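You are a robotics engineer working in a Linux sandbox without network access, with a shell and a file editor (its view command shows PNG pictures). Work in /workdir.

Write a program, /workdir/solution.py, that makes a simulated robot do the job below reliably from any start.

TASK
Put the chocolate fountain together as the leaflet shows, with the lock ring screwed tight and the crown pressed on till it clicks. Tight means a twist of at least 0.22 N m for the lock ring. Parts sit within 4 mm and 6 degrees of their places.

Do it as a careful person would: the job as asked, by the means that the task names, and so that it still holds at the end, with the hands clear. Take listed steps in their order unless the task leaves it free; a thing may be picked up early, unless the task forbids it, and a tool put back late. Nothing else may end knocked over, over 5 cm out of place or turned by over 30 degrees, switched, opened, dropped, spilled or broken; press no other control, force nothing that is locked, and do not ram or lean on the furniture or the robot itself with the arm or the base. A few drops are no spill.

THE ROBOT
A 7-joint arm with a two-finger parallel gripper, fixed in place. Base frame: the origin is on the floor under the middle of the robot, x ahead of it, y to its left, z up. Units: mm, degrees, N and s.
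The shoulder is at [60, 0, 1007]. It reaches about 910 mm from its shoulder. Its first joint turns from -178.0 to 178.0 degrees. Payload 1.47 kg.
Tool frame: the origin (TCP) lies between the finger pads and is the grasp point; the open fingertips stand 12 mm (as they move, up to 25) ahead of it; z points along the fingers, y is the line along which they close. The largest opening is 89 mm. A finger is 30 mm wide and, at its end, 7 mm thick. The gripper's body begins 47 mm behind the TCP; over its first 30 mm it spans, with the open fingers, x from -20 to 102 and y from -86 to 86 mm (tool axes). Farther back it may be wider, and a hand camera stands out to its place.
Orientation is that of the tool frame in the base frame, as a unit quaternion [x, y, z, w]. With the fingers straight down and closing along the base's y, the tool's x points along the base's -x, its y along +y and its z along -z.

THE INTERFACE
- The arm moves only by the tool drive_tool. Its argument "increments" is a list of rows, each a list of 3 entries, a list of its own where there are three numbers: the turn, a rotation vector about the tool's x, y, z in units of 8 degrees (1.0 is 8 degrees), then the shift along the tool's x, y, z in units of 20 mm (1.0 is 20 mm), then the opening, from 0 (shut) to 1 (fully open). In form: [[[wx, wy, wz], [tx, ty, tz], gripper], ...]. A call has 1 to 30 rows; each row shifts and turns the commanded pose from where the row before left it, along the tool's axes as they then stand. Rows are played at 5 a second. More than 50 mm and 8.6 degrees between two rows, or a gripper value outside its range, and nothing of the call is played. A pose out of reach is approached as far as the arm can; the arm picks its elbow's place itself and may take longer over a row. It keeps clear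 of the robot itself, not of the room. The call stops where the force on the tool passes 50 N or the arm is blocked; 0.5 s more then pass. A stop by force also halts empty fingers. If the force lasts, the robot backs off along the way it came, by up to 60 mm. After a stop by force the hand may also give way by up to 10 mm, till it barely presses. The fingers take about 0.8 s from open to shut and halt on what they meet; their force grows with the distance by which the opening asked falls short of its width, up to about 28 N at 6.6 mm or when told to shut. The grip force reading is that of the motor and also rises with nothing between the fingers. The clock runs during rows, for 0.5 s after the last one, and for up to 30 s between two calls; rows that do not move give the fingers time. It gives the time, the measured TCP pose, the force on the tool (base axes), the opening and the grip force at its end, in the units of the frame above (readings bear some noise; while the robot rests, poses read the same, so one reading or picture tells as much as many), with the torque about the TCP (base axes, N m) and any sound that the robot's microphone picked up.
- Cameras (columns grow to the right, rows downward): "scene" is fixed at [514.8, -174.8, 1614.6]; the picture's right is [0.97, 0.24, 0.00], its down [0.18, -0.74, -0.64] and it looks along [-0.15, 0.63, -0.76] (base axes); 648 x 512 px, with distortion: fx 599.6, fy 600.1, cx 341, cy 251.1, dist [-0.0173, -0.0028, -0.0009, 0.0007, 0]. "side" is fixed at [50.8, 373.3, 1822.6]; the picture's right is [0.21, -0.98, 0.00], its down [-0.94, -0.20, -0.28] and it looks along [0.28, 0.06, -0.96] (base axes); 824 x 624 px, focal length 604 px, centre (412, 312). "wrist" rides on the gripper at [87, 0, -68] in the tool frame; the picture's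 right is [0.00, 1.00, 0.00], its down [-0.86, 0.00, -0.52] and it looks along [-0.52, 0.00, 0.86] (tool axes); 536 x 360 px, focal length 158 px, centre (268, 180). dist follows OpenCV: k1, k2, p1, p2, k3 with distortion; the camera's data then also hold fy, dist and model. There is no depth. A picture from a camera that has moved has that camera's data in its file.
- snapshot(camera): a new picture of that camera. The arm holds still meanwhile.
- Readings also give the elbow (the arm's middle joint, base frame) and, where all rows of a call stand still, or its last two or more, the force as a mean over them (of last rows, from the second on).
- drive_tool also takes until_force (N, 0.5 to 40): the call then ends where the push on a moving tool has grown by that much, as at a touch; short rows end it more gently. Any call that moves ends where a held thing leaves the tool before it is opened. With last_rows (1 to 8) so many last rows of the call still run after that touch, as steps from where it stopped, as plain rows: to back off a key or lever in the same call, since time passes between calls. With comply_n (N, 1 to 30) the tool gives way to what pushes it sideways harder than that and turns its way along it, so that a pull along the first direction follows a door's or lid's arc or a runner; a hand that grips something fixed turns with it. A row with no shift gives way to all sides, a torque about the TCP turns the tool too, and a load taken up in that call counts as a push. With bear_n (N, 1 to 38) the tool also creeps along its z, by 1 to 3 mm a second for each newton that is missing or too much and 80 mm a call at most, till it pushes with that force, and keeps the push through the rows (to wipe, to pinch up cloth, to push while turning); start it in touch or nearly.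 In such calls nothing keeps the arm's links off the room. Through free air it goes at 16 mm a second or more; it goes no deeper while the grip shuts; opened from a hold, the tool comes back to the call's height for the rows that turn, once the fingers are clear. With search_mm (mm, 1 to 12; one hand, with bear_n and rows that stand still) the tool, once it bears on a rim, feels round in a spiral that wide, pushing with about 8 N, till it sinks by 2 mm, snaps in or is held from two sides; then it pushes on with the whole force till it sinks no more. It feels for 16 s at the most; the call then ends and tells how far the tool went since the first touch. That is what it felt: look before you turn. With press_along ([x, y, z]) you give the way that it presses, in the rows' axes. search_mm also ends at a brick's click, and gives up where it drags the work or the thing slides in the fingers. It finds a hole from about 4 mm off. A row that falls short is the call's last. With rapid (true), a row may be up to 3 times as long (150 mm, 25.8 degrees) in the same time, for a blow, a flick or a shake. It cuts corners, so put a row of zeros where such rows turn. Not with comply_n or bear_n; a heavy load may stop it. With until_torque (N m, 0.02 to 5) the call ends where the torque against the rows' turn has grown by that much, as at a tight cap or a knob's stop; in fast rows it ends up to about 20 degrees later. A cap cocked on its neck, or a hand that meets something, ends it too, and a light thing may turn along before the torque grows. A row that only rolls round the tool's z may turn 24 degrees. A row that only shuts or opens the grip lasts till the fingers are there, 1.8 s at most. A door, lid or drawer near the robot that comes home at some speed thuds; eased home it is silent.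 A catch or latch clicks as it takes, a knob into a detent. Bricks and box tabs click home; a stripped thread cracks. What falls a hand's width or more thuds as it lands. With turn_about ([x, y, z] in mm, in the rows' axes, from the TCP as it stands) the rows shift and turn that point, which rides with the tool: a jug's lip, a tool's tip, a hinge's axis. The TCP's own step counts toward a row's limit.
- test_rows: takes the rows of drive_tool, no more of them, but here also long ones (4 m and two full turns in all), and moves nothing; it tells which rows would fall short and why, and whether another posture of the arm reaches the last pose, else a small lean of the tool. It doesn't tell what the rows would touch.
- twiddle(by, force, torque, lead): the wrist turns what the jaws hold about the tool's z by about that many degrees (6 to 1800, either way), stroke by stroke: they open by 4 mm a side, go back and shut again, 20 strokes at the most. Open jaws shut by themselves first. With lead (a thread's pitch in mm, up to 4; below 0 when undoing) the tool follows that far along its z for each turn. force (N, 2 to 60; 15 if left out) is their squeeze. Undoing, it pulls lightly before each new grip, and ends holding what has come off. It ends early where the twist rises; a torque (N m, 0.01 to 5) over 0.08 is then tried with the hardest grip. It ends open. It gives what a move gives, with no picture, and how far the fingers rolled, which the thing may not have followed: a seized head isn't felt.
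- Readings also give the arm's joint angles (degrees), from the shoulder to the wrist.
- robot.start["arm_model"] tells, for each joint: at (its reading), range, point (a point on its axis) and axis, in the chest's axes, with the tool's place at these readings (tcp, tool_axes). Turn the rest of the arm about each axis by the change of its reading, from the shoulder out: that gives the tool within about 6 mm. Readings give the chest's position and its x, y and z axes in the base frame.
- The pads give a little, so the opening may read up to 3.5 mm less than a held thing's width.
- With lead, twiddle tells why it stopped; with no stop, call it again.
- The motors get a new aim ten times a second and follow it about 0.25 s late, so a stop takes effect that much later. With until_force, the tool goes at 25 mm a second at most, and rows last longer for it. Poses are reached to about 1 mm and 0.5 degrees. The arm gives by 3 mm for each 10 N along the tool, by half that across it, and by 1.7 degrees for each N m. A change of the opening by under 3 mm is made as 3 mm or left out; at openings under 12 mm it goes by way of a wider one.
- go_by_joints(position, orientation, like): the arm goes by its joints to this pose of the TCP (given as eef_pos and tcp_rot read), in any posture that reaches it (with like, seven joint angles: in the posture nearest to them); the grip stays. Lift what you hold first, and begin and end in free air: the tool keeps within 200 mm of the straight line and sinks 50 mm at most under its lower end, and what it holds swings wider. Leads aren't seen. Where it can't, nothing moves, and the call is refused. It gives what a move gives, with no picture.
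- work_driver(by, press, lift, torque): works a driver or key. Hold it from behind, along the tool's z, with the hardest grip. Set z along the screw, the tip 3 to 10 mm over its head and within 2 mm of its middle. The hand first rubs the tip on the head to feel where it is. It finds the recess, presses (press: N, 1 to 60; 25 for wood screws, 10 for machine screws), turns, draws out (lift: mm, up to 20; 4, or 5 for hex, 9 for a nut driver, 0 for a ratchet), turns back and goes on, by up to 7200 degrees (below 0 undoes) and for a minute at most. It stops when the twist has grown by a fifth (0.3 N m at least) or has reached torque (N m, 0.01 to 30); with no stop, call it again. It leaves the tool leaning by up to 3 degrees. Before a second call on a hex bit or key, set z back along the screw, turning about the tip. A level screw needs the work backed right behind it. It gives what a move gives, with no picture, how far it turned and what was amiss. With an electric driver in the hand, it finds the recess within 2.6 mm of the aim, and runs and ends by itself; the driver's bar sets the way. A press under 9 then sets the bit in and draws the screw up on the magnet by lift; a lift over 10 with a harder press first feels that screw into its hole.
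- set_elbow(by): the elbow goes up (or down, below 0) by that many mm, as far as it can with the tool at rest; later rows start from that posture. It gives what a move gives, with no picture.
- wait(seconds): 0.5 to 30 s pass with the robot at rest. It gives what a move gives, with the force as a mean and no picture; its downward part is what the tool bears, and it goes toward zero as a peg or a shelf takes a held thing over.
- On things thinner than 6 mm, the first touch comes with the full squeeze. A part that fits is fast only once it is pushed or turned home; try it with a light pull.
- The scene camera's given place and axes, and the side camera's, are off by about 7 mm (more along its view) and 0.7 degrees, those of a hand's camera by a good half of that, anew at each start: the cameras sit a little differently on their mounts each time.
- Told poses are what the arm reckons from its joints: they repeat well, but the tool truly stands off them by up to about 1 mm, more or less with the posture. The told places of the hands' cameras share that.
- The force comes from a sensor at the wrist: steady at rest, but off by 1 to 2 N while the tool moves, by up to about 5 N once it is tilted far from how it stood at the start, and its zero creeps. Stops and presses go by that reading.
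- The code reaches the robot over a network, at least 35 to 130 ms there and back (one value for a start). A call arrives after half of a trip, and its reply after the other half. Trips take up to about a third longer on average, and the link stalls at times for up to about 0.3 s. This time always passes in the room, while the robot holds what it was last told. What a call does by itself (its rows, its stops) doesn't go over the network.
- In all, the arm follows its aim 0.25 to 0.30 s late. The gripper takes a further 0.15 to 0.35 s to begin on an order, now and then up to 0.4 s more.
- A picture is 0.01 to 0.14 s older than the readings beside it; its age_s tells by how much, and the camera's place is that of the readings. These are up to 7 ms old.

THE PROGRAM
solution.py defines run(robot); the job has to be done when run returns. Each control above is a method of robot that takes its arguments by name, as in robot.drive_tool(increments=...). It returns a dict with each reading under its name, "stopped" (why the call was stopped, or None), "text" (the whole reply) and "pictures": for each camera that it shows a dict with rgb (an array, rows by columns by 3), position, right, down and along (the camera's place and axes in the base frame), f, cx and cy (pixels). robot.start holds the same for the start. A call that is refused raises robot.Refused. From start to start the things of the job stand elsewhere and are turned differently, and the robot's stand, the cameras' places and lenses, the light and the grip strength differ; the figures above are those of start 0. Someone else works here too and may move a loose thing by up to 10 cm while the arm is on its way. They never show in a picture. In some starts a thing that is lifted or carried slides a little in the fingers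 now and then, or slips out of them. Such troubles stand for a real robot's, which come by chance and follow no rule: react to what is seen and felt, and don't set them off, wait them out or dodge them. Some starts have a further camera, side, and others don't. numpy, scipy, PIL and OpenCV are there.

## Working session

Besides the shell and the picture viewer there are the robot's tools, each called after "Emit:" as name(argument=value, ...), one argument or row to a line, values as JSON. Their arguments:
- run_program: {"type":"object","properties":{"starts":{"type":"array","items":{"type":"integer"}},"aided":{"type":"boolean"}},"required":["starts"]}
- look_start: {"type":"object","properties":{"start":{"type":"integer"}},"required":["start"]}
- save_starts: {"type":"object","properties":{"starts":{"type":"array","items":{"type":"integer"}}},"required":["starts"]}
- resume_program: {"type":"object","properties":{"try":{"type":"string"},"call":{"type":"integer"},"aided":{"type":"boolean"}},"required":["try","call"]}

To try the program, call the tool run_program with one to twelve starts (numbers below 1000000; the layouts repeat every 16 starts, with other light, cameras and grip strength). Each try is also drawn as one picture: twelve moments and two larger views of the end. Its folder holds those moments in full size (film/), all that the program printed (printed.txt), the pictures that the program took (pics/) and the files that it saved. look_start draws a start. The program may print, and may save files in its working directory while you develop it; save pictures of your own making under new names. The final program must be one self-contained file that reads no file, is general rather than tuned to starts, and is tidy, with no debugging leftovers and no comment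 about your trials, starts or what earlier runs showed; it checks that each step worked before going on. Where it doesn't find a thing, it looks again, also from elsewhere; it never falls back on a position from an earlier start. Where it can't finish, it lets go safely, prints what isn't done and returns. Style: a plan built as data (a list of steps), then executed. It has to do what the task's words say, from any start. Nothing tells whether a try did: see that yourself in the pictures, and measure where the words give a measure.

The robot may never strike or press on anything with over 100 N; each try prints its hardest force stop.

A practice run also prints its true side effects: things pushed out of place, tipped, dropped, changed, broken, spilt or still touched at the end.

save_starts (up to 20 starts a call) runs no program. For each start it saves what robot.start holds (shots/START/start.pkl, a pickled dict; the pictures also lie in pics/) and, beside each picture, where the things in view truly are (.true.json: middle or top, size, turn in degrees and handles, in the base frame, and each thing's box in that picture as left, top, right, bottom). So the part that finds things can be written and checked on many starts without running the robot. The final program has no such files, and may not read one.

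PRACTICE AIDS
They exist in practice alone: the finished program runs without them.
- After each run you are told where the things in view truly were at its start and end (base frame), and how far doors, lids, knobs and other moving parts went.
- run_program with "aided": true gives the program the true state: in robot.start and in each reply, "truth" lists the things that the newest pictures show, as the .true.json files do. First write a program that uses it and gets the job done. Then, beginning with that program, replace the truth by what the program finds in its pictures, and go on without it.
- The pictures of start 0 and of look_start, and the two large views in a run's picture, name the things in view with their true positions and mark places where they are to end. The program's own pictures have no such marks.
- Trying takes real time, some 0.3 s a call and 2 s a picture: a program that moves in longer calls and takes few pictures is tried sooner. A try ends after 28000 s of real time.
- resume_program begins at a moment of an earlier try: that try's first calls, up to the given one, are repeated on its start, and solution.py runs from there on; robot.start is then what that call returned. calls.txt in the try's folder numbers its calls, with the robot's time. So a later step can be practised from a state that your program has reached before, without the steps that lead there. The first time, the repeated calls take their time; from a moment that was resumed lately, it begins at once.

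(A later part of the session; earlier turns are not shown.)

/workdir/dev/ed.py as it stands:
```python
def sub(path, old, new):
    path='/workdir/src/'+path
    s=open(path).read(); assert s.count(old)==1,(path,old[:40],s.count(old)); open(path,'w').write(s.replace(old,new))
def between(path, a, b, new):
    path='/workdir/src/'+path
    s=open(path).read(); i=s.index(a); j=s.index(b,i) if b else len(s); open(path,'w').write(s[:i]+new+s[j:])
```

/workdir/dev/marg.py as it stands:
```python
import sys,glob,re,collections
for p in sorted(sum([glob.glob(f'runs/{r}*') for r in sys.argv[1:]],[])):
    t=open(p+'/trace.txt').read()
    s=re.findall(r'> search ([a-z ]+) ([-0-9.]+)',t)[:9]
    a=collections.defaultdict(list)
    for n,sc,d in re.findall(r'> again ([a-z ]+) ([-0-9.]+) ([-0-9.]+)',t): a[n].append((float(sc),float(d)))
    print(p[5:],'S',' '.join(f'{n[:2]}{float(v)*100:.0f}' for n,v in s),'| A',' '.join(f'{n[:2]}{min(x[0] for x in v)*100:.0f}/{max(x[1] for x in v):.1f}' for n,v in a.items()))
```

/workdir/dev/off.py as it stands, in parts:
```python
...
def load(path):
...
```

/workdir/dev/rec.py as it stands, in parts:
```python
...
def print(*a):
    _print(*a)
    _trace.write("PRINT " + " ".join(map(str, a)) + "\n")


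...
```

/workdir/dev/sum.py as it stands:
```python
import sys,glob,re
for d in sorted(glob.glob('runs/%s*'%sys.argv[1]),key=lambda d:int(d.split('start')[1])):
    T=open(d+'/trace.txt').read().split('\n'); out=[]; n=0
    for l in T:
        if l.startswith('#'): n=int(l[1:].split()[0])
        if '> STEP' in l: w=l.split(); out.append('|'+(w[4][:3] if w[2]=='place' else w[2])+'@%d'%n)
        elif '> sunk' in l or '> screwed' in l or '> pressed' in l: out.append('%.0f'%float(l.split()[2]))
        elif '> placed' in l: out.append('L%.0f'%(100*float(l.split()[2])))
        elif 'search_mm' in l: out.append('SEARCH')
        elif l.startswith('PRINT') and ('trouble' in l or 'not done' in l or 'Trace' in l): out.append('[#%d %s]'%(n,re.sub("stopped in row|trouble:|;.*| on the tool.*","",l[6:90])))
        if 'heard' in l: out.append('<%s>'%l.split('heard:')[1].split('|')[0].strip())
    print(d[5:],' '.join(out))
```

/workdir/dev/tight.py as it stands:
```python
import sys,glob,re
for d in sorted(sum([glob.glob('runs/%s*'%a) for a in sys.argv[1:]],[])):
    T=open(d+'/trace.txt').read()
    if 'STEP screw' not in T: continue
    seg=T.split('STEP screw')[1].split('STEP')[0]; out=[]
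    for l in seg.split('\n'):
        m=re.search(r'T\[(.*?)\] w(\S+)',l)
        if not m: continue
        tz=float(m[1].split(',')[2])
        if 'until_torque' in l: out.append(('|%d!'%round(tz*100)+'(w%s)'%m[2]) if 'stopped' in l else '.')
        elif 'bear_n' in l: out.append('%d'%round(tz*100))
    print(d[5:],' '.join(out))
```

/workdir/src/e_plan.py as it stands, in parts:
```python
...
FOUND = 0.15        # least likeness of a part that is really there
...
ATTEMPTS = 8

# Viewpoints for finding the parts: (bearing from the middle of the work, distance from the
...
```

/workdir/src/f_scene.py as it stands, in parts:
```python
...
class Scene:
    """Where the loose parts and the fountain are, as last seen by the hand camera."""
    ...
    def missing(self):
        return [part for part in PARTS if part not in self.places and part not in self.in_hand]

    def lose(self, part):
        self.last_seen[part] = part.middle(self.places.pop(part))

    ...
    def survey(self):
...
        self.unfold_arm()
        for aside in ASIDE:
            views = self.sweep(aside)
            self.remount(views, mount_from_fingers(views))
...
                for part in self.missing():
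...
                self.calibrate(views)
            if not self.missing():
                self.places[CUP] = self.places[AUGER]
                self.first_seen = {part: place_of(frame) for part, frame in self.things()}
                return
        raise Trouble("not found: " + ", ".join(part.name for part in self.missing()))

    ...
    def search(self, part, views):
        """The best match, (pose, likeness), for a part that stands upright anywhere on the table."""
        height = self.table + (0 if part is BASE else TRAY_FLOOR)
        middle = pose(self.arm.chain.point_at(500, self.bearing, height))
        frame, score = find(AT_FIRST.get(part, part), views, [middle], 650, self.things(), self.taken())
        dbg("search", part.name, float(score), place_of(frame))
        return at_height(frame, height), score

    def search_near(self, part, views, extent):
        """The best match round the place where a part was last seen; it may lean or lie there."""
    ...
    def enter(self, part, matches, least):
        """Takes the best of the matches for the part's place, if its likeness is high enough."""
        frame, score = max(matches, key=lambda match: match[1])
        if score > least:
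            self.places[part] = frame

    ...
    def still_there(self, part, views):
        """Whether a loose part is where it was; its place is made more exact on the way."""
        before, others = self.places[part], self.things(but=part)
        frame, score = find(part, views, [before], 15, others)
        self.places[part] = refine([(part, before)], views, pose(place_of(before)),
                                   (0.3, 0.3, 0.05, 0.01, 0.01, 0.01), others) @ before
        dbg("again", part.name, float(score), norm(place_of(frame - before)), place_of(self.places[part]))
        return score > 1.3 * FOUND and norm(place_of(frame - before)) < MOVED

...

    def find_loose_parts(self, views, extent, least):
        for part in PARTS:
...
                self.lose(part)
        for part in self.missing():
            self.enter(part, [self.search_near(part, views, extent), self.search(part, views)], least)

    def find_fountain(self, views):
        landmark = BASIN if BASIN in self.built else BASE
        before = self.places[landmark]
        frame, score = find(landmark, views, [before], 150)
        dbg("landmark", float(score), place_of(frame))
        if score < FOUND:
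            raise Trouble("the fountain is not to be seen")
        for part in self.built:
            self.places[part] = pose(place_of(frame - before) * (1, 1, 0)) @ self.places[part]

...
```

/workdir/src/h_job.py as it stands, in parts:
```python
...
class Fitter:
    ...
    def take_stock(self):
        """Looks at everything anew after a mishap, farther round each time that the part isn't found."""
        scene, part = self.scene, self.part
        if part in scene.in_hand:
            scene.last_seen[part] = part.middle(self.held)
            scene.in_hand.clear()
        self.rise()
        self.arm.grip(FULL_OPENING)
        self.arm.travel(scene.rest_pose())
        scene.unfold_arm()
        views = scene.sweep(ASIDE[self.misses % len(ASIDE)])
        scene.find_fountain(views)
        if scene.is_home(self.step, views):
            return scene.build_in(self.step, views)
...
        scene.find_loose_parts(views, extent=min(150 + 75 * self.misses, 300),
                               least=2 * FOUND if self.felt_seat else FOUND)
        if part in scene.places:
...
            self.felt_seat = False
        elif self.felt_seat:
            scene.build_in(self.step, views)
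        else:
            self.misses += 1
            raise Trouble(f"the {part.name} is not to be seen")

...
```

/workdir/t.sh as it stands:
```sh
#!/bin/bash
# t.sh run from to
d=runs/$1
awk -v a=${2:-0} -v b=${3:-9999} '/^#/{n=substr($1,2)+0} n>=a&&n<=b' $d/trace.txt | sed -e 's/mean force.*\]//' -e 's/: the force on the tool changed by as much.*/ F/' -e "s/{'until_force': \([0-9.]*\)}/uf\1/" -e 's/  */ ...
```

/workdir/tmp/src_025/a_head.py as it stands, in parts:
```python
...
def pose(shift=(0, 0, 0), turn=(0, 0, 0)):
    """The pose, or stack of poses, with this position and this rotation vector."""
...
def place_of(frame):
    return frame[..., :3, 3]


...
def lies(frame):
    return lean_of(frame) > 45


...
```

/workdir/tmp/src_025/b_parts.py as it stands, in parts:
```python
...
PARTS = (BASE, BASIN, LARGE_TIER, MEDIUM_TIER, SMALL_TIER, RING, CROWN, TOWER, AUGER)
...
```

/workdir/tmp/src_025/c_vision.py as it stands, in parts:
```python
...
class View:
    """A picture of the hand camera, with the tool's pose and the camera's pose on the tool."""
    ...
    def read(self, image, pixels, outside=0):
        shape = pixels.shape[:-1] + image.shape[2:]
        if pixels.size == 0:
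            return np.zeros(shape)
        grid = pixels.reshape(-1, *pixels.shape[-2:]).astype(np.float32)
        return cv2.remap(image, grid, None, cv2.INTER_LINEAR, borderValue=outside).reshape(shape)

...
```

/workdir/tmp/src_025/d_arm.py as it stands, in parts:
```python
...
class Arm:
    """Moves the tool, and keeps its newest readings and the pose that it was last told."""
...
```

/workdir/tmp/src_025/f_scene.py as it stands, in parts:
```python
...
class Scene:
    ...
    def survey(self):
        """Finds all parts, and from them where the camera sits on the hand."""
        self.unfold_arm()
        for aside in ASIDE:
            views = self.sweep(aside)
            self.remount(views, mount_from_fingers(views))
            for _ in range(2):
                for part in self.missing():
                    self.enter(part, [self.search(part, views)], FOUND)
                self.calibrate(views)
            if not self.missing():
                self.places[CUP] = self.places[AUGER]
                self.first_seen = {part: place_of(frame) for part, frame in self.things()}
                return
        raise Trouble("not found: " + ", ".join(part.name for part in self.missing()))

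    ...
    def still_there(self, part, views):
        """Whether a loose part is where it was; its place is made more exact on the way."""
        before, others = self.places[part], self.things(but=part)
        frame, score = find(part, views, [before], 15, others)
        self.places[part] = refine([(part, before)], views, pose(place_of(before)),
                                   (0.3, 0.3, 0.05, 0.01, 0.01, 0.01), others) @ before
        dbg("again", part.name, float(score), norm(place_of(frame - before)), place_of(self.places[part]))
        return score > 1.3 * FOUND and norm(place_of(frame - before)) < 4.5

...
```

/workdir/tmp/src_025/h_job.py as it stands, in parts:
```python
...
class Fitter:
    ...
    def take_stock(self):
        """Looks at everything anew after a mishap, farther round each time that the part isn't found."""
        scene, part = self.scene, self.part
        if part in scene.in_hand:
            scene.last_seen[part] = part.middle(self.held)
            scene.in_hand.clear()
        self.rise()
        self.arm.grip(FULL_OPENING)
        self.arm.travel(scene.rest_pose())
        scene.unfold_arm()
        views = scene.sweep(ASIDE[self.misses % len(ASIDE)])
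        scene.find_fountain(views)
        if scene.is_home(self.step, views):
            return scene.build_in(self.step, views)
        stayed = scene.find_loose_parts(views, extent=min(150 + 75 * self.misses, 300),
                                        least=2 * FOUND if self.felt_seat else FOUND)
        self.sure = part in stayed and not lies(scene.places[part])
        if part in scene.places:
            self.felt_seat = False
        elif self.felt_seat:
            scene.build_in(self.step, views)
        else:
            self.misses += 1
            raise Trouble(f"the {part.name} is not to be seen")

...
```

View /workdir/tmp/a.png

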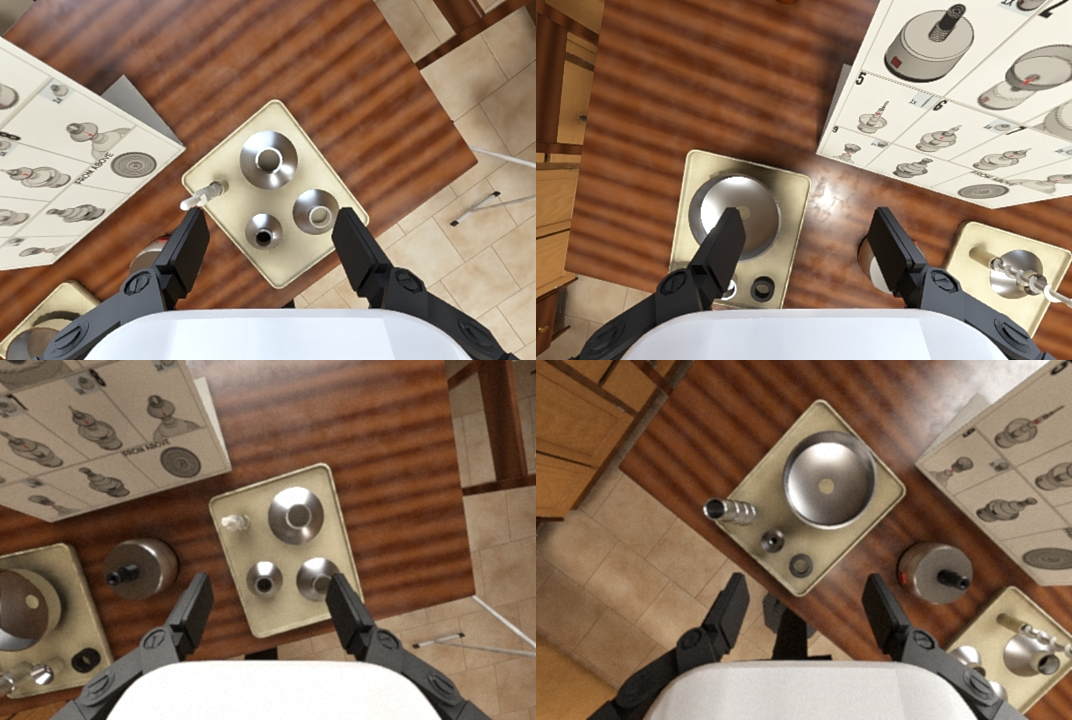

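```bash
cd /workdir && cat > tmp/e.py <<'EOF'
exec(open('dev/ed.py').read())
sub('f_scene.py', '''            for _ in range(2):
                for part in self.missing():
                    self.enter(part, [self.search(part, views)], FOUND)
''', '''            for least in (2 * FOUND, 1.5 * FOUND, FOUND):
                for part in self.missing():
                    self.enter(part, [self.search(part, views)], least)
''')
sub('f_scene.py', '''"""Finds all parts, and from them where the camera sits on the hand."""''',
 '''"""Finds all parts, the clearest first, and from them where the camera sits on the hand."""''')
between('f_scene.py', '''    def find_loose_parts(''', '''    def find_fountain(''', '''    def find_loose_parts(self, views, extent, least):
        for part in PARTS:
            if part in self.places and part not in self.built and not self.still_there(part, views):
                self.lose(part)
        for part in self.missing():
            self.enter(part, [self.search_near(part, views, extent), self.search(part, views)], least)

''')
sub('h_job.py', '''        stayed = scene.find_loose_parts(views, extent=min(150 + 75 * self.misses, 300),
                                        least=2 * FOUND if self.felt_seat else FOUND)
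        self.sure = part in stayed and not lies(scene.places[part])
        if part in scene.places:
            self.felt_seat = False
''', '''        before = scene.places.get(part, pose())
        scene.find_loose_parts(views, extent=min(150 + 75 * self.misses, 300),
                               least=2 * FOUND if self.felt_seat else FOUND)
        if part in scene.places:
            self.sure = norm(place_of(scene.places[part] - before)[:2]) < MOVED and not lies(before)
            self.felt_seat = False
''')
sub('f_scene.py', "norm(place_of(frame - before)) < 4.5", "norm(place_of(frame - before)) < MOVED")
sub('e_plan.py', '''ATTEMPTS = 8
''', '''MOVED = 4.5         # a part that is seen this far from its place has been moved
ATTEMPTS = 8
''')
EOF
python3 tmp/e.py
cat > dev/bench_survey.py <<'EOF'
exec(open('/workdir/dev/off.py').read())
import re
blur,noise=float(sys.argv[1]),float(sys.argv[2])
rng=np.random.default_rng(0)
for path in sorted(sum([glob.glob(f'runs/{r}*') for r in sys.argv[3:]],[])):
    st,told,sh=load(path)
    lay=int(path.split('start')[1])%16
    ref=[p for p in (f'runs/016_start{lay}',f'runs/017_start{lay}') if os.path.exists(p)][0]
    s2,_,h2=load(ref); true={}
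    for s in h2[:9]: true.update(s['truth'])
    vs=[]
    for s in sh[:9]:
        p=dict(s['pic']); im=p['rgb'].astype(np.float32)
        if blur: im=cv2.GaussianBlur(im,(0,0),blur)
        p['rgb']=np.clip(im+rng.normal(0,noise,im.shape),0,255).astype(np.uint8)
        vs.append(View(p,s['tool'],told,s['w']))
    R=type('R',(),dict(start=st))
    sc=Scene(R,Arm(R)); sc.unfold_arm=lambda:None; n=[0]
    def sw(a=0): n[0]+=1; return vs
    sc.sweep=sw; scores={}
    def dbg(*a):
        if a[0]=='search': scores[a[1]]=a[2]
    t=time.process_time()
    try: sc.survey()
    except Trouble as e: print(e)
    print(path[5:],n[0],f'{time.process_time()-t:.0f}s',' '.join(f"{p.name[:2]}{scores[p.name]*100:.0f}/{norm(place_of(sc.places[p]-true[p])):.1f}" for p in PARTS if p in sc.places),flush=True)
EOF
(timeout 570 python3 dev/bench_survey.py 0 0 025 > tmp/o1.txt 2>&1 &  timeout 570 python3 dev/bench_survey.py 0.6 3 025 > tmp/o2.txt 2>&1; wait); cat tmp/o1.txt tmp/o2.txt
```

```text
025_start1000 1 30s ba51/0.8 ba45/1.5 la45/0.5 me52/0.9 sm49/0.6 lo48/1.0 cr40/1.2 to31/1.5 au44/0.7
Traceback (most recent call last):
  File "/workdir/dev/bench_survey.py", line 8, in <module>
    ref=[p for p in (f'runs/016_start{lay}',f'runs/017_start{lay}') if os.path.exists(p)][0]
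        ~~~~~~~~~~~~~~~~~~~~~~~~~~~~~~~~~~~~~~~~~~~~~~~~~~~~~~~~~~~~~~~~~~~~~~~~~~~~~~~~~^^^
IndexError: list index out of range
025_start1000 1 33s ba48/0.7 ba43/1.4 la42/0.4 me48/0.9 sm46/0.6 lo44/0.9 cr36/1.2 to25/1.3 au40/0.6
Traceback (most recent call last):
  File "/workdir/dev/bench_survey.py", line 8, in <module>
    ref=[p for p in (f'runs/016_start{lay}',f'runs/017_start{lay}') if os.path.exists(p)][0]
        ~~~~~~~~~~~~~~~~~~~~~~~~~~~~~~~~~~~~~~~~~~~~~~~~~~~~~~~~~~~~~~~~~~~~~~~~~~~~~~~~~^^^
IndexError: list index out of range
```

```bash
cd /workdir && sed -i "s#f'runs/017_start{lay}')#f'runs/017_start{lay}',f'runs/024_start{lay}')#" dev/bench_survey.py; (timeout 570 python3 dev/bench_survey.py 0 0 025 > tmp/o1.txt 2>&1 &  timeout 570 python3 dev/bench_survey.py 0.6 3 025 > tmp/o2.txt 2>&1; wait); cat tmp/o1.txt tmp/o2.txt
```

```text
025_start1000 1 31s ba51/0.8 ba45/1.5 la45/0.5 me52/0.9 sm49/0.6 lo48/1.0 cr40/1.2 to31/1.5 au44/0.7
025_start1001 1 29s ba47/0.7 ba49/0.8 la51/0.3 me51/0.1 sm50/0.4 lo48/0.5 cr44/0.9 to35/0.8 au49/0.3
025_start1002 1 38s ba41/0.8 ba38/0.7 la45/0.9 me47/0.9 sm48/0.7 lo46/1.0 cr28/1.3 to30/1.1 au43/0.6
025_start1003 1 34s ba43/1.5 ba47/1.7 la39/1.7 me48/1.4 sm45/0.8 lo39/2.1 cr32/2.6 to29/1.5 au30/2.5
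025_start1004 1 37s ba47/0.9 ba45/0.6 la36/0.8 me45/0.8 sm45/0.8 lo50/0.8 cr32/0.9 to20/0.9 au36/0.9
025_start1005 1 43s ba31/0.9 ba31/0.9 la44/1.2 me34/0.6 sm33/0.9 lo35/1.6 cr24/0.8 to25/0.8 au32/1.8
025_start1006 1 31s ba46/1.0 ba52/1.1 la44/0.7 me49/0.6 sm48/0.7 lo51/0.3 cr36/0.9 to35/1.4 au45/0.4
025_start1007 1 32s ba41/0.5 ba46/1.1 la47/0.9 me49/0.9 sm48/0.6 lo52/0.5 cr40/1.3 to37/1.2 au49/0.6
025_start1000 1 35s ba48/0.7 ba43/1.4 la42/0.4 me48/0.9 sm46/0.6 lo44/0.9 cr36/1.2 to25/1.3 au40/0.6
025_start1001 1 30s ba45/0.8 ba47/0.9 la48/0.3 me47/0.1 sm48/0.4 lo43/0.5 cr39/0.9 to30/0.7 au46/0.3
025_start1002 1 38s ba38/0.9 ba36/0.7 la42/1.0 me44/0.9 sm44/0.7 lo43/1.1 cr24/1.2 to26/1.0 au41/0.6
025_start1003 1 39s ba40/1.5 ba43/1.7 la37/1.7 me45/1.4 sm43/0.8 lo36/2.0 cr31/2.8 to26/1.3 au31/2.6
025_start1004 1 40s ba45/0.9 ba43/0.7 la32/0.9 me41/0.9 sm42/0.9 lo47/0.9 cr32/1.1 to17/1.0 au34/1.1
025_start1005 1 54s ba33/0.9 ba42/0.9 la41/1.3 me33/0.6 sm31/1.0 lo33/1.4 cr21/0.9 to22/0.5 au30/1.8
025_start1006 1 33s ba43/1.0 ba49/1.1 la41/0.6 me45/0.6 sm44/0.7 lo48/0.4 cr32/0.8 to30/1.2 au43/0.6
025_start1007 1 31s ba38/0.6 ba44/1.1 la43/0.9 me46/1.0 sm45/0.8 lo49/0.6 cr36/1.4 to33/1.1 au46/0.6
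```

```bash
cd /workdir && sed -i 's/for least in (2 \* FOUND, 1.5 \* FOUND, FOUND):/for least in (2 * FOUND, 1.4 * FOUND, 0.8 * FOUND):/' src/f_scene.py && ./build.sh
```

```text
1344 solution.py
```

Emit:
run_program(
  starts=[2000,2001,2002,2003,2004,2005,2006,2007,2012,2013,2014,2015],
)

```text
start 2000: the program ran to its end; ended at 543 s after 278 calls; force stops 0; side effects: none; picture: runs/026_start2000/film.png
truly, at the start (base frame, mm): chocolate fountain base middle [479.0, 516.0, 804.0], turned -164.0 degrees; fountain basin middle [243.0, 753.0, 782.0], turned 31.0 degrees; fountain tower middle [122.0, 639.0, 828.0], turned -38.0 degrees; auger middle [640.0, 420.0, 841.0], turned -47.0 degrees; large fountain tier middle [702.0, 321.0, 777.0], turned -47.0 degrees; medium fountain tier middle [594.0, 208.0, 777.0], turned -47.0 degrees; small fountain tier middle [541.0, 322.0, 777.0], turned -47.0 degrees; lock ring middle [252.0, 539.0, 769.0], turned -38.0 degrees; fountain crown middle [187.0, 589.0, 774.0], turned -38.0 degrees; fountain tier tray middle [618.0, 297.0, 778.0], turned -47.0 degrees
truly, at the end (base frame, mm): chocolate fountain base middle [479.0, 516.0, 804.0], turned -165.0 degrees; fountain basin middle [479.0, 515.0, 834.0], turned 6.0 degrees; fountain tower middle [479.0, 516.0, 900.0], turned -96.0 degrees; auger middle [479.0, 516.0, 917.0], turned -26.0 degrees; large fountain tier middle [480.0, 517.0, 869.0], turned -8.0 degrees; medium fountain tier middle [479.0, 517.0, 901.0], turned -33.0 degrees; small fountain tier middle [479.0, 516.0, 933.0], turned -45.0 degrees; lock ring middle [479.0, 516.0, 825.0], turned -87.0 degrees; fountain crown middle [479.0, 516.0, 970.0], turned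 -123.0 degrees; fountain tier tray middle [618.0, 297.0, 778.0], turned -47.0 degrees
lock ring tightened with 0.37 N m
trouble: the crown did not click
the crown clicked
the fountain is put together

start 2001: the program ran to its end; ended at 551 s after 288 calls; force stops 0; side effects: none; picture: runs/026_start2001/film.png
truly, at the start (base frame, mm): chocolate fountain base middle [458.0, 88.0, 804.0], turned -42.0 degrees; fountain basin middle [501.0, 374.0, 782.0], turned -103.0 degrees; fountain tower middle [359.0, 491.0, 828.0], turned -103.0 degrees; auger middle [547.0, -132.0, 841.0], turned -96.0 degrees; large fountain tier middle [513.0, -244.0, 777.0], turned -96.0 degrees; medium fountain tier middle [357.0, -237.0, 777.0], turned -96.0 degrees; small fountain tier middle [408.0, -121.0, 777.0], turned -96.0 degrees; lock ring middle [322.0, 331.0, 769.0], turned -103.0 degrees; fountain crown middle [340.0, 411.0, 774.0], turned -103.0 degrees; fountain tier tray middle [440.0, -195.0, 778.0], turned -96.0 degrees
truly, at the end (base frame, mm): chocolate fountain base middle [458.0, 88.0, 804.0], turned -44.0 degrees; fountain basin middle [459.0, 89.0, 834.0], turned -84.0 degrees; fountain tower middle [459.0, 89.0, 900.0], turned -150.0 degrees; auger middle [458.0, 88.0, 917.0], turned -73.0 degrees; large fountain tier middle [459.0, 89.0, 869.0], turned -71.0 degrees; medium fountain tier middle [459.0, 89.0, 901.0], turned -45.0 degrees; small fountain tier middle [459.0, 89.0, 933.0], turned -64.0 degrees; lock ring middle [458.0, 89.0, 825.0], turned -144.0 degrees; fountain crown middle [459.0, 89.0, 970.0], turned -145.0 degrees; fountain tier tray middle [440.0, -195.0, 778.0], turned -96.0 degrees
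lock ring tightened with 0.62 N m
trouble: the auger is not to be seen on its seat
the crown clicked
the fountain is put together

start 2002: the program ran to its end; ended at 575 s after 299 calls; force stops 0; side effects: none; picture: runs/026_start2002/film.png
truly, at the start (base frame, mm): chocolate fountain base middle [458.0, 81.0, 804.0], turned 118.0 degrees; fountain basin middle [502.0, 409.0, 782.0], turned 2.0 degrees; fountain tower middle [338.0, 434.0, 828.0], turned -87.0 degrees; auger middle [551.0, -136.0, 841.0], turned -95.0 degrees; large fountain tier middle [519.0, -249.0, 777.0], turned -95.0 degrees; medium fountain tier middle [363.0, -244.0, 777.0], turned -95.0 degrees; small fountain tier middle [412.0, -128.0, 777.0], turned -95.0 degrees; lock ring middle [345.0, 270.0, 769.0], turned -87.0 degrees; fountain crown middle [341.0, 352.0, 774.0], turned -87.0 degrees; fountain tier tray middle [445.0, -201.0, 778.0], turned -95.0 degrees
truly, at the end (base frame, mm): chocolate fountain base middle [457.0, 81.0, 804.0], turned 115.0 degrees; fountain basin middle [456.0, 81.0, 834.0], turned 18.0 degrees; fountain tower middle [457.0, 80.0, 900.0], turned -133.0 degrees; auger middle [456.0, 80.0, 917.0], turned -68.0 degrees; large fountain tier middle [457.0, 80.0, 869.0], turned -56.0 degrees; medium fountain tier middle [457.0, 80.0, 901.0], turned -45.0 degrees; small fountain tier middle [456.0, 81.0, 933.0], turned -64.0 degrees; lock ring middle [456.0, 81.0, 825.0], turned -127.0 degrees; fountain crown middle [457.0, 80.0, 970.0], turned -128.0 degrees; fountain tier tray middle [445.0, -201.0, 778.0], turned -95.0 degrees
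lock ring tightened with 0.50 N m
trouble: the auger is not to be seen on its seat
the crown clicked
the fountain is put together

start 2003: the program ran to its end; ended at 545 s after 270 calls; force stops 0; side effects: none; picture: runs/026_start2003/film.png
truly, at the start (base frame, mm): chocolate fountain base middle [395.0, 341.0, 804.0], turned -98.0 degrees; fountain basin middle [220.0, 552.0, 782.0], turned -38.0 degrees; fountain tower middle [54.0, 472.0, 828.0], turned -38.0 degrees; auger middle [574.0, 255.0, 841.0], turned -35.0 degrees; large fountain tier middle [656.0, 172.0, 777.0], turned -35.0 degrees; medium fountain tier middle [575.0, 38.0, 777.0], turned -35.0 degrees; small fountain tier middle [498.0, 137.0, 777.0], turned -35.0 degrees; lock ring middle [184.0, 372.0, 769.0], turned -38.0 degrees; fountain crown middle [119.0, 422.0, 774.0], turned -38.0 degrees; fountain basin tray middle [186.0, 509.0, 763.0], turned -38.0 degrees
truly, at the end (base frame, mm): chocolate fountain base middle [394.0, 342.0, 804.0], turned -101.0 degrees; fountain basin middle [393.0, 341.0, 834.0], turned -44.0 degrees; fountain tower middle [394.0, 342.0, 900.0], turned -82.0 degrees; auger middle [394.0, 341.0, 917.0], turned -15.0 degrees; large fountain tier middle [394.0, 342.0, 869.0], turned 10.0 degrees; medium fountain tier middle [395.0, 343.0, 901.0], turned 7.0 degrees; small fountain tier middle [394.0, 343.0, 933.0], turned -6.0 degrees; lock ring middle [394.0, 342.0, 825.0], turned -72.0 degrees; fountain crown middle [394.0, 342.0, 970.0], turned -74.0 degrees; fountain tier tray middle [579.0, 130.0, 778.0], turned -35.0 degrees
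lock ring tightened with 0.47 N m
the crown clicked
the fountain is put together

start 2004: the program ran to its end; ended at 514 s after 271 calls; force stops 0; side effects: none; picture: runs/026_start2004/film.png
truly, at the start (base frame, mm): chocolate fountain base middle [443.0, 514.0, 804.0], turned -67.0 degrees; fountain basin middle [240.0, 756.0, 782.0], turned -62.0 degrees; fountain tower middle [80.0, 677.0, 828.0], turned -45.0 degrees; auger middle [610.0, 430.0, 841.0], turned -41.0 degrees; large fountain tier middle [682.0, 338.0, 777.0], turned -41.0 degrees; medium fountain tier middle [587.0, 214.0, 777.0], turned -41.0 degrees; small fountain tier middle [522.0, 321.0, 777.0], turned -41.0 degrees; lock ring middle [196.0, 561.0, 769.0], turned -45.0 degrees; fountain crown middle [138.0, 619.0, 774.0], turned -45.0 degrees; fountain basin tray middle [216.0, 696.0, 763.0], turned -45.0 degrees; fountain tier tray middle [601.0, 306.0, 778.0], turned -41.0 degrees
truly, at the end (base frame, mm): chocolate fountain base middle [443.0, 515.0, 804.0], turned -69.0 degrees; fountain basin middle [443.0, 516.0, 834.0], turned -110.0 degrees; fountain tower middle [443.0, 516.0, 900.0], turned -85.0 degrees; auger middle [443.0, 516.0, 917.0], turned -29.0 degrees; large fountain tier middle [444.0, 516.0, 869.0], turned 3.0 degrees; medium fountain tier middle [443.0, 516.0, 901.0], turned -24.0 degrees; small fountain tier middle [444.0, 516.0, 933.0], turned -38.0 degrees; lock ring middle [443.0, 515.0, 825.0], turned -77.0 degrees; fountain crown middle [443.0, 516.0, 970.0], turned -61.0 degrees; fountain tier tray middle [601.0, 306.0, 778.0], turned -41.0 degrees
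lock ring tightened with 0.58 N m
the crown clicked
the fountain is put together

start 2005: the program ran to its end; ended at 529 s after 267 calls; force stops 0; side effects: none; picture: runs/026_start2005/film.png
truly, at the start (base frame, mm): chocolate fountain base middle [416.0, 346.0, 804.0], turned 56.0 degrees; fountain basin middle [235.0, 619.0, 782.0], turned -47.0 degrees; fountain tower middle [58.0, 568.0, 828.0], turned -47.0 degrees; auger middle [650.0, 295.0, 841.0], turned -53.0 degrees; large fountain tier middle [703.0, 190.0, 777.0], turned -53.0 degrees; medium fountain tier middle [585.0, 88.0, 777.0], turned -53.0 degrees; small fountain tier middle [542.0, 206.0, 777.0], turned -53.0 degrees; lock ring middle [169.0, 447.0, 769.0], turned -47.0 degrees; fountain crown middle [114.0, 507.0, 774.0], turned -47.0 degrees; chocolate fountain leaflet middle [643.0, 573.0, 888.0], turned -45.0 degrees; fountain basin tray middle [195.0, 582.0, 763.0], turned -47.0 degrees; fountain tier tray middle [616.0, 175.0, 778.0], turned -53.0 degrees
truly, at the end (base frame, mm): chocolate fountain base middle [416.0, 347.0, 804.0], turned 55.0 degrees; fountain basin middle [416.0, 346.0, 834.0], turned -54.0 degrees; fountain tower middle [415.0, 348.0, 900.0], turned -94.0 degrees; auger middle [415.0, 347.0, 917.0], turned -37.0 degrees; large fountain tier middle [415.0, 348.0, 869.0], turned 5.0 degrees; medium fountain tier middle [415.0, 348.0, 901.0], turned -17.0 degrees; small fountain tier middle [416.0, 347.0, 933.0], turned -31.0 degrees; lock ring middle [415.0, 347.0, 825.0], turned -86.0 degrees; fountain crown middle [415.0, 348.0, 970.0], turned -86.0 degrees; fountain tier tray middle [616.0, 175.0, 778.0], turned -53.0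 degrees
lock ring tightened with 0.55 N m
the crown clicked
the fountain is put together

start 2006: the program ran to its end; ended at 522 s after 267 calls; force stops 0; side effects: none; picture: runs/026_start2006/film.png
truly, at the start (base frame, mm): chocolate fountain base middle [464.0, 359.0, 804.0], turned 145.0 degrees; fountain basin middle [279.0, 640.0, 782.0], turned 113.0 degrees; fountain tower middle [111.0, 578.0, 828.0], turned -46.0 degrees; auger middle [683.0, 267.0, 841.0], turned -40.0 degrees; large fountain tier middle [757.0, 176.0, 777.0], turned -40.0 degrees; medium fountain tier middle [664.0, 50.0, 777.0], turned -40.0 degrees; small fountain tier middle [597.0, 156.0, 777.0], turned -40.0 degrees; lock ring middle [225.0, 459.0, 769.0], turned -46.0 degrees; fountain crown middle [168.0, 518.0, 774.0], turned -46.0 degrees; fountain tier tray middle [676.0, 142.0, 778.0], turned -40.0 degrees
truly, at the end (base frame, mm): chocolate fountain base middle [463.0, 360.0, 804.0], turned 142.0 degrees; fountain basin middle [463.0, 360.0, 834.0], turned 58.0 degrees; fountain tower middle [463.0, 360.0, 900.0], turned -90.0 degrees; auger middle [462.0, 360.0, 917.0], turned -24.0 degrees; large fountain tier middle [464.0, 360.0, 869.0], turned -43.0 degrees; medium fountain tier middle [464.0, 360.0, 901.0], turned -3.0 degrees; small fountain tier middle [464.0, 360.0, 933.0], turned -15.0 degrees; lock ring middle [463.0, 360.0, 825.0], turned -85.0 degrees; fountain crown middle [463.0, 360.0, 970.0], turned -80.0 degrees; fountain tier tray middle [676.0, 142.0, 778.0], turned -40.0 degrees
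lock ring tightened with 0.52 N m
the crown clicked
the fountain is put together

start 2007: the program ran to its end; ended at 681 s after 335 calls; force stops 0; side effects: none; picture: runs/026_start2007/film.png
truly, at the start (base frame, mm): chocolate fountain base middle [391.0, 263.0, 804.0], turned -169.0 degrees; fountain basin middle [216.0, 553.0, 782.0], turned -48.0 degrees; fountain tower middle [39.0, 503.0, 828.0], turned -48.0 degrees; auger middle [606.0, 223.0, 841.0], turned -46.0 degrees; large fountain tier middle [670.0, 125.0, 777.0], turned -46.0 degrees; medium fountain tier middle [566.0, 9.0, 777.0], turned -46.0 degrees; small fountain tier middle [509.0, 121.0, 777.0], turned -46.0 degrees; lock ring middle [150.0, 381.0, 769.0], turned -48.0 degrees; fountain crown middle [94.0, 442.0, 774.0], turned -48.0 degrees; chocolate fountain leaflet middle [608.0, 537.0, 888.0], turned -45.0 degrees; fountain basin tray middle [176.0, 516.0, 763.0], turned -48.0 degrees
truly, at the end (base frame, mm): chocolate fountain base middle [391.0, 263.0, 804.0], turned -171.0 degrees; fountain basin middle [392.0, 262.0, 834.0], turned -36.0 degrees; fountain tower middle [391.0, 263.0, 900.0], turned -102.0 degrees; auger middle [391.0, 262.0, 917.0], turned -32.0 degrees; large fountain tier middle [391.0, 263.0, 869.0], turned -18.0 degrees; medium fountain tier middle [391.0, 263.0, 901.0], turned 4.0 degrees; small fountain tier middle [391.0, 262.0, 933.0], turned -22.0 degrees; lock ring middle [391.0, 263.0, 825.0], turned -133.0 degrees; fountain crown middle [391.0, 263.0, 970.0], turned -90.0 degrees; fountain tier tray middle [586.0, 99.0, 778.0], turned -46.0 degrees
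trouble: the lock ring is not where it was
lock ring tightened with 0.62 N m
trouble: stopped in row 6: the held thing left the tool; the commanded pose is now the measured one
the crown clicked
the fountain is put together

start 2012: the program ran to its end; ended at 519 s after 269 calls; force stops 0; side effects: none; picture: runs/026_start2012/film.png
truly, at the start (base frame, mm): chocolate fountain base middle [493.0, -66.0, 804.0], turned 50.0 degrees; fountain basin middle [493.0, 276.0, 782.0], turned -86.0 degrees; fountain tower middle [324.0, 347.0, 828.0], turned -86.0 degrees; auger middle [554.0, -269.0, 841.0], turned -90.0 degrees; large fountain tier middle [532.0, -384.0, 777.0], turned -90.0 degrees; medium fountain tier middle [376.0, -394.0, 777.0], turned -90.0 degrees; small fountain tier middle [414.0, -274.0, 777.0], turned -90.0 degrees; lock ring middle [334.0, 183.0, 769.0], turned -86.0 degrees; fountain crown middle [329.0, 265.0, 774.0], turned -86.0 degrees; fountain tier tray middle [454.0, -344.0, 778.0], turned -90.0 degrees
truly, at the end (base frame, mm): chocolate fountain base middle [493.0, -66.0, 804.0], turned 50.0 degrees; fountain basin middle [492.0, -65.0, 834.0], turned -103.0 degrees; fountain tower middle [493.0, -65.0, 900.0], turned -149.0 degrees; auger middle [493.0, -65.0, 917.0], turned -70.0 degrees; large fountain tier middle [493.0, -65.0, 869.0], turned -59.0 degrees; medium fountain tier middle [493.0, -65.0, 901.0], turned -32.0 degrees; small fountain tier middle [493.0, -64.0, 933.0], turned -61.0 degrees; lock ring middle [492.0, -65.0, 825.0], turned -110.0 degrees; fountain crown middle [493.0, -65.0, 970.0], turned -139.0 degrees; fountain tier tray middle [454.0, -344.0, 778.0], turned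 -90.0 degrees
lock ring tightened with 0.61 N m
the crown clicked
the fountain is put together

start 2013: the program ran to its end; ended at 531 s after 268 calls; force stops 0; side effects: none; picture: runs/026_start2013/film.png
truly, at the start (base frame, mm): chocolate fountain base middle [377.0, 487.0, 804.0], turned -83.0 degrees; fountain basin middle [163.0, 689.0, 782.0], turned -48.0 degrees; fountain tower middle [-15.0, 641.0, 828.0], turned -48.0 degrees; auger middle [567.0, 350.0, 841.0], turned -43.0 degrees; large fountain tier middle [636.0, 255.0, 777.0], turned -43.0 degrees; medium fountain tier middle [537.0, 134.0, 777.0], turned -43.0 degrees; small fountain tier middle [475.0, 244.0, 777.0], turned -43.0 degrees; lock ring middle [94.0, 518.0, 769.0], turned -48.0 degrees; fountain crown middle [40.0, 579.0, 774.0], turned -48.0 degrees; fountain basin tray middle [122.0, 653.0, 763.0], turned -48.0 degrees
truly, at the end (base frame, mm): chocolate fountain base middle [377.0, 487.0, 804.0], turned -84.0 degrees; fountain basin middle [376.0, 487.0, 834.0], turned -49.0 degrees; fountain tower middle [377.0, 488.0, 900.0], turned -85.0 degrees; auger middle [377.0, 488.0, 917.0], turned -22.0 degrees; large fountain tier middle [378.0, 488.0, 869.0], turned 3.0 degrees; medium fountain tier middle [378.0, 488.0, 901.0], turned -2.0 degrees; small fountain tier middle [378.0, 488.0, 933.0], turned -31.0 degrees; lock ring middle [377.0, 487.0, 825.0], turned -84.0 degrees; fountain crown middle [377.0, 488.0, 970.0], turned -83.0 degrees; fountain tier tray middle [554.0, 226.0, 778.0], turned -43.0 degrees
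lock ring tightened with 0.52 N m
the crown clicked
the fountain is put together

start 2014: the program ran to its end; ended at 516 s after 267 calls; force stops 0; side effects: none; picture: runs/026_start2014/film.png
truly, at the start (base frame, mm): chocolate fountain base middle [378.0, 461.0, 804.0], turned -80.0 degrees; fountain basin middle [169.0, 684.0, 782.0], turned -55.0 degrees; fountain tower middle [-13.0, 658.0, 828.0], turned -55.0 degrees; auger middle [556.0, 357.0, 841.0], turned -43.0 degrees; large fountain tier middle [625.0, 262.0, 777.0], turned -43.0 degrees; medium fountain tier middle [525.0, 142.0, 777.0], turned -43.0 degrees; small fountain tier middle [464.0, 252.0, 777.0], turned -43.0 degrees; lock ring middle [80.0, 522.0, 769.0], turned -55.0 degrees; fountain crown middle [33.0, 590.0, 774.0], turned -55.0 degrees; chocolate fountain leaflet middle [573.0, 643.0, 888.0], turned -45.0 degrees; fountain tier tray middle [542.0, 233.0, 778.0], turned -43.0 degrees
truly, at the end (base frame, mm): chocolate fountain base middle [378.0, 461.0, 804.0], turned -84.0 degrees; fountain basin middle [379.0, 461.0, 834.0], turned -110.0 degrees; fountain tower middle [378.0, 461.0, 900.0], turned -121.0 degrees; auger middle [378.0, 461.0, 917.0], turned -24.0 degrees; large fountain tier middle [378.0, 461.0, 869.0], turned 2.0 degrees; medium fountain tier middle [378.0, 461.0, 901.0], turned -5.0 degrees; small fountain tier middle [378.0, 462.0, 933.0], turned -35.0 degrees; lock ring middle [378.0, 461.0, 825.0], turned -99.0 degrees; fountain crown middle [378.0, 461.0, 970.0], turned -93.0 degrees; fountain tier tray middle [542.0, 233.0, 778.0], turned -43.0 degrees
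lock ring tightened with 0.40 N m
the crown clicked
the fountain is put together

start 2015: the program ran to its end; ended at 545 s after 269 calls; force stops 0; side effects: none; picture: runs/026_start2015/film.png
truly, at the start (base frame, mm): chocolate fountain base middle [374.0, 549.0, 804.0], turned -24.0 degrees; fountain basin middle [211.0, 707.0, 782.0], turned 139.0 degrees; fountain tower middle [18.0, 676.0, 828.0], turned -47.0 degrees; auger middle [592.0, 417.0, 841.0], turned -53.0 degrees; large fountain tier middle [644.0, 312.0, 777.0], turned -53.0 degrees; medium fountain tier middle [526.0, 210.0, 777.0], turned -53.0 degrees; small fountain tier middle [483.0, 328.0, 777.0], turned -53.0 degrees; lock ring middle [129.0, 555.0, 769.0], turned -47.0 degrees; fountain crown middle [74.0, 616.0, 774.0], turned -47.0 degrees
truly, at the end (base frame, mm): chocolate fountain base middle [374.0, 549.0, 804.0], turned -24.0 degrees; fountain basin middle [374.0, 550.0, 834.0], turned 98.0 degrees; fountain tower middle [374.0, 550.0, 900.0], turned -81.0 degrees; auger middle [375.0, 550.0, 917.0], turned -31.0 degrees; large fountain tier middle [374.0, 550.0, 869.0], turned -21.0 degrees; medium fountain tier middle [374.0, 550.0, 901.0], turned -33.0 degrees; small fountain tier middle [374.0, 550.0, 933.0], turned -46.0 degrees; lock ring middle [374.0, 549.0, 825.0], turned -72.0 degrees; fountain crown middle [374.0, 550.0, 970.0], turned -76.0 degrees; fountain tier tray middle [557.0, 297.0, 778.0], turned -53.0 degrees
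lock ring tightened with 0.54 N m
the crown clicked
the fountain is put together
```

```bash
cd /workdir && cp -r src tmp/src_026; python3 dev/sum.py 026; python3 dev/tight.py 026; python3 dev/marg.py 026; W=200 ./t.sh 026_start2000 256 280
```

```text
026_start2000 |bas@19 2 L60 |loc@43 -0 L56 |screw@67 0 |tow@107 -0 L30 |aug@131 2 L32 |lar@156 -0 L53 |med@183 0 L25 |sma@210 1 L25 |cro@234 -1 L35 |press@258 1 2 -13 [#267  the crown did not click] 1 1 <snap> -0
026_start2001 |bas@19 1 L66 |loc@43 0 L44 |screw@67 -0 |tow@106 -1 L41 |aug@130 0 L14 [#155  the auger is not to be seen on its seat] L30 |lar@176 -1 L58 |med@203 -0 L32 |sma@230 0 L34 |cro@254 0 L31 |press@278 2 2 <snap> 1
026_start2002 |bas@19 -0 L55 |loc@43 -0 L44 |screw@67 -1 |tow@117 0 L35 |aug@141 -1 L1 [#166  the auger is not to be seen on its seat] L12 |lar@187 -0 L47 |med@214 2 L28 |sma@241 2 L25 |cro@265 1 L33 |press@289 2 2 <snap> 1
026_start2003 |bas@19 0 L61 |loc@43 0 L54 |screw@67 0 |tow@108 -0 L40 |aug@132 0 L48 |lar@157 0 L57 |med@184 -0 L31 |sma@211 1 L37 |cro@235 -0 L44 |press@259 2 3 1 <snap> 1
026_start2004 |bas@19 1 L60 |loc@43 2 L43 |screw@67 0 |tow@107 -4 L30 |aug@131 1 L40 |lar@156 -1 L58 |med@183 -1 L30 |sma@210 1 L25 |cro@234 9 SEARCH -0 L34 |press@261 1 1 <snap> 0
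026_start2005 |bas@19 2 L53 |loc@43 0 L48 |screw@67 -0 |tow@106 0 L39 |aug@130 1 L30 |lar@155 -0 L48 |med@182 0 L28 |sma@209 1 L31 |cro@233 -0 L27 |press@257 2 2 <snap> 1
026_start2006 |bas@19 1 L61 |loc@43 -0 L41 |screw@67 -0 |tow@106 -0 L30 |aug@130 -0 L28 |lar@155 -1 L44 |med@182 -0 L18 |sma@209 0 L22 |cro@233 -1 L19 |press@257 0 1 <snap> -0
026_start2007 |bas@19 1 L54 |loc@43 [#49  the lock ring is not where it was] L8 3 L48 |screw@95 0 |tow@137 0 L38 |aug@161 1 L38 |lar@186 -0 L54 |med@213 <thud> [#225   6: the held thing left the tool] L0 -0 L35 |sma@274 1 L28 |cro@298 8 SEARCH 1 L33 |press@325 2 3 <snap> 1
026_start2012 |bas@19 1 L60 |loc@43 0 L53 |screw@67 0 |tow@108 -0 L44 |aug@132 0 L38 |lar@157 -1 L62 |med@184 0 L38 |sma@211 1 L28 |cro@235 -0 L33 |press@259 2 2 <snap> 1
026_start2013 |bas@19 1 L61 |loc@43 0 L51 |screw@67 0 |tow@107 -3 L33 |aug@131 -0 L42 |lar@156 -1 L61 |med@183 -0 L40 |sma@210 0 L35 |cro@234 -0 L37 |press@258 2 3 <snap> 1
026_start2014 |bas@19 0 L61 |loc@43 -0 L47 |screw@67 0 |tow@106 -0 L36 |aug@130 0 L31 |lar@155 -0 L49 |med@182 -0 L34 |sma@209 1 L26 |cro@233 -1 L23 |press@257 1 1 <snap> -1
026_start2015 |bas@19 1 L67 |loc@43 0 L40 |screw@67 0 |tow@108 -3 L32 |aug@132 -0 L34 |lar@157 -1 L57 |med@184 0 L27 |sma@211 0 L29 |cro@235 -1 L36 |press@259 1 1 <snap> 0
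026_start2000 . . . . . . . |-11!(w53.6) -1 21 37 37
026_start2001 . . . . . . . |-21!(w52.2) 21 46 63
026_start2002 . . . . . . . |-2!(w53.5) 21 33 40 33 25 22 19 58 |-23!(w54.0) 39 49
026_start2003 . . . . . . . |-4!(w53.6) 8 27 35 62 48
026_start2004 . . . . . . . |-16!(w52.0) 22 28 42 58
026_start2005 . . . . . . . |-18!(w52.5) 28 40 57
026_start2006 . . . . . . . |-13!(w52.1) 9 43 52
026_start2007 . . . . . . . |-1!(w51.8) 4 19 30 16 51 61
026_start2012 . . . . . . . |-4!(w52.4) 3 17 23 49 61
026_start2013 . . . . . . . |-8!(w54.0) 21 35 36 52
026_start2014 . . . . . . . |-41!(w52.0) 36 66 41
026_start2015 . . . . . . . |-3!(w52.9) 11 23 15 42 54
026_start2000 S ba31 ba31 la40 me38 sm37 lo43 cr23 to19 au24 | A ba36/1.8 lo47/1.2 to22/3.4 au18/1.1 la59/0.7 me61/1.1 sm63/1.6 cr50/1.9
026_start2001 S ba47 ba39 la35 me39 sm37 lo43 cr22 to24 au22 | A ba47/1.2 lo37/1.5 to36/1.6 au26/1.0 la63/1.6 me58/1.6 sm63/2.1 cr44/1.6
026_start2002 S ba41 ba28 la36 me36 sm39 lo34 cr17 to14 au27 | A ba43/1.3 lo31/1.0 to29/1.6 au12/2.2 la41/0.6 me40/0.7 sm41/0.7 cr26/1.0
026_start2003 S ba45 ba48 la44 me42 sm52 lo54 cr44 to29 au46 | A ba40/0.9 lo41/1.1 to37/1.6 au33/0.7 la64/0.7 me61/0.8 sm66/0.8 cr47/0.3
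026_start2004 S ba36 ba44 la50 me49 sm52 lo47 cr30 to22 au39 | A ba43/1.4 lo42/0.7 to28/1.5 au23/1.7 la63/0.5 me63/0.7 sm65/0.5 cr35/0.5
026_start2005 S ba44 ba42 la43 me43 sm47 lo48 cr37 to30 au33 | A ba42/1.2 lo36/0.8 to22/2.1 au19/0.9 la59/0.9 me61/0.9 sm64/0.7 cr40/0.8
026_start2006 S ba37 ba41 la44 me45 sm45 lo33 cr32 to20 au32 | A ba49/1.1 lo26/1.0 to24/1.2 au24/1.3 la50/1.1 me57/1.6 sm47/1.4 cr34/1.3
026_start2007 S ba46 ba41 la32 me44 sm44 lo45 cr29 to24 au24 | A ba41/1.0 lo0/0.8 la52/0.6 me53/0.7 sm48/0.7 cr37/0.7 to35/1.7 au24/0.6
026_start2012 S ba47 ba47 la43 me46 sm47 lo52 cr34 to23 au35 | A ba42/0.9 lo55/0.8 to36/1.7 au35/0.6 la66/1.0 me64/1.3 sm65/0.9 cr52/1.1
026_start2013 S ba46 ba49 la44 me38 sm44 lo47 cr33 to34 au35 | A ba43/1.5 lo53/1.1 to36/1.2 au26/0.8 la64/0.3 me63/0.3 sm63/1.0 cr46/0.4
026_start2014 S ba40 ba45 la42 me35 sm37 lo39 cr26 to27 au34 | A ba45/2.1 lo26/0.5 to21/1.0 au23/0.9 la54/0.6 me56/0.6 sm57/0.5 cr28/0.4
026_start2015 S ba38 ba40 la44 me47 sm50 lo42 cr24 to23 au36 | A ba50/0.6 lo33/0.6 to21/1.7 au28/1.0 la64/0.8 me61/0.8 sm61/1.0 cr39/0.9
#256 drive n1 t504.9 p[479.3,513.6,996.4] F[0.0,0.1,-0.2] T[-0.01,-0.01,-0.01] w78.4 g0.2 
#257 drive n5 t506.5 p[478.9,513.5,1052.3] F[-0.1,0.0,-0.1] T[-0.02,-0.02,-0.02] w78.4 g0.1 
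#258 snap 
 > placed 0.35 [-0.37 0.55 -0.1 ]
 > fountain [479.14 516.25 959.19] [0. 0.59 0. 0. 0.21 0.37 -0.02 0.16 0.35]
 > STEP press the crown
#259 drive n1 t508.1 p[479.0,513.4,1052.3] F[0.0,0.1,-0.1] T[-0.03,-0.01,-0.01] w41.2 g0.1 
#260 test would fall short: row 1 (row 1: the arm is stretched; short by 8.0 mm and 8.0 degrees; no clear posture reaches the last pose from here; it does with the tool turned by [12.0,-9.0,0.0] degre
#261 drive n6 t510.0 p[484.4,523.3,1052.8] F[-0.1,0.3,-0.4] T[-0.05,-0.02,-0.02] w41.2 g0.1 
#262 snap 
 > fountain [479.49 516.4 959.28] [0. 0.58 0. 0. 0.31 0.38 -0.04 0.17 0.39]
#263 drive n9 uf6 t512.6 p[484.3,522.9,1020.8] F[-0.4,0.1,0.1] T[-0.03,-0.04,-0.02] w41.2 g0.0 
#264 drive n10 uf5 t514.9 p[485.1,523.5,1012.9] F[-0.1,-0.3,0.4] T[0.0,-0.02,0.0] w41.2 g0.1 stopped in row 8 F
 > pressed 1.31
#265 drive n15 uf15 t517.4 p[484.1,524.5,1013.9] F[-1.0,0.5,2.4] T[0.07,0.08,0.0] w31.6 g0.3 stopped in row 10 F
 > pressed 2.31
#266 drive n18 uf24 t522.3 p[485.9,525.1,998.6] F[-0.4,0.0,17.3] T[0.08,0.0,-0.03] w42.4 g8.7 
 > pressed -13.17
#267 drive n5 t523.5 p[485.1,523.7,1034.3] F[-0.1,-0.1,0.0] T[0.0,0.0,0.01] w40.7 g0.1 stopped in row 4: the held thing left the tool; the commanded pose is now the measured one
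PRINT trouble: the crown did not click
#268 drive n3 t524.7 p[484.7,523.2,1052.9] F[0.0,0.0,-0.3] T[-0.01,-0.01,-0.01] w40.7 g0.0 
#269 drive n1 t525.5 p[484.7,523.2,1052.7] F[-0.2,0.0,-0.4] T[0.0,-0.04,-0.01] w40.7 g0.1 
#270 test would fall short: row 1 (row 1: the arm is stretched; short by 6.0 mm and 4.0 degrees; no clear posture reaches the last pose from here; it does with the tool turned by [12.0,-9.0,0.0] degre
#271 drive n3 t526.9 p[484.7,523.2,1052.7] F[-0.2,0.2,-0.5] T[-0.04,-0.04,-0.01] w40.7 g0.0 
#272 snap 
 > fountain [480.01 516.37 959.45] [0. 0.57 0. 0. 0.29 0.38 -0.02 0.15 0.42]
#273 drive n9 uf6 t529.5 p[485.3,522.8,1021.0] F[-0.4,0.0,-0.1] T[-0.01,-0.05,-0.02] w40.7 g0.1 
#274 drive n11 uf5 t532.0 p[485.1,523.3,1012.9] F[-0.4,0.1,0.6] T[-0.03,0.0,-0.02] w40.7 g0.4 stopped in row 9 F
 > pressed 1.13
#275 drive n14 uf15 t534.4 p[485.4,522.8,1012.9] F[-0.4,-0.4,1.3] T[-0.02,-0.04,-0.01] w40.7 g0.0 stopped in row 9 F
 > pressed 1.13
#276 drive n18 uf24 t537.8 p[485.6,523.2,1011.7] F[0.2,-1.2,2.6] T[0.02,0.07,0.01] w37.2 g0.1 heard: snap | stopped in row 14 F
 > pressed -0.13
PRINT the crown clicked
#277 drive n5 t539.4 p[485.0,522.8,1052.6] F[-0.3,-0.1,-0.3] T[0.02,-0.05,-0.02] w41.2 g0.0 
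#278 drive n14 t542.8 p[481.5,156.8,1109.7] F[-0.3,0.2,-0.4] T[-0.05,-0.06,-0.01] w41.2 g0.1 
PRINT the fountain is put together
```

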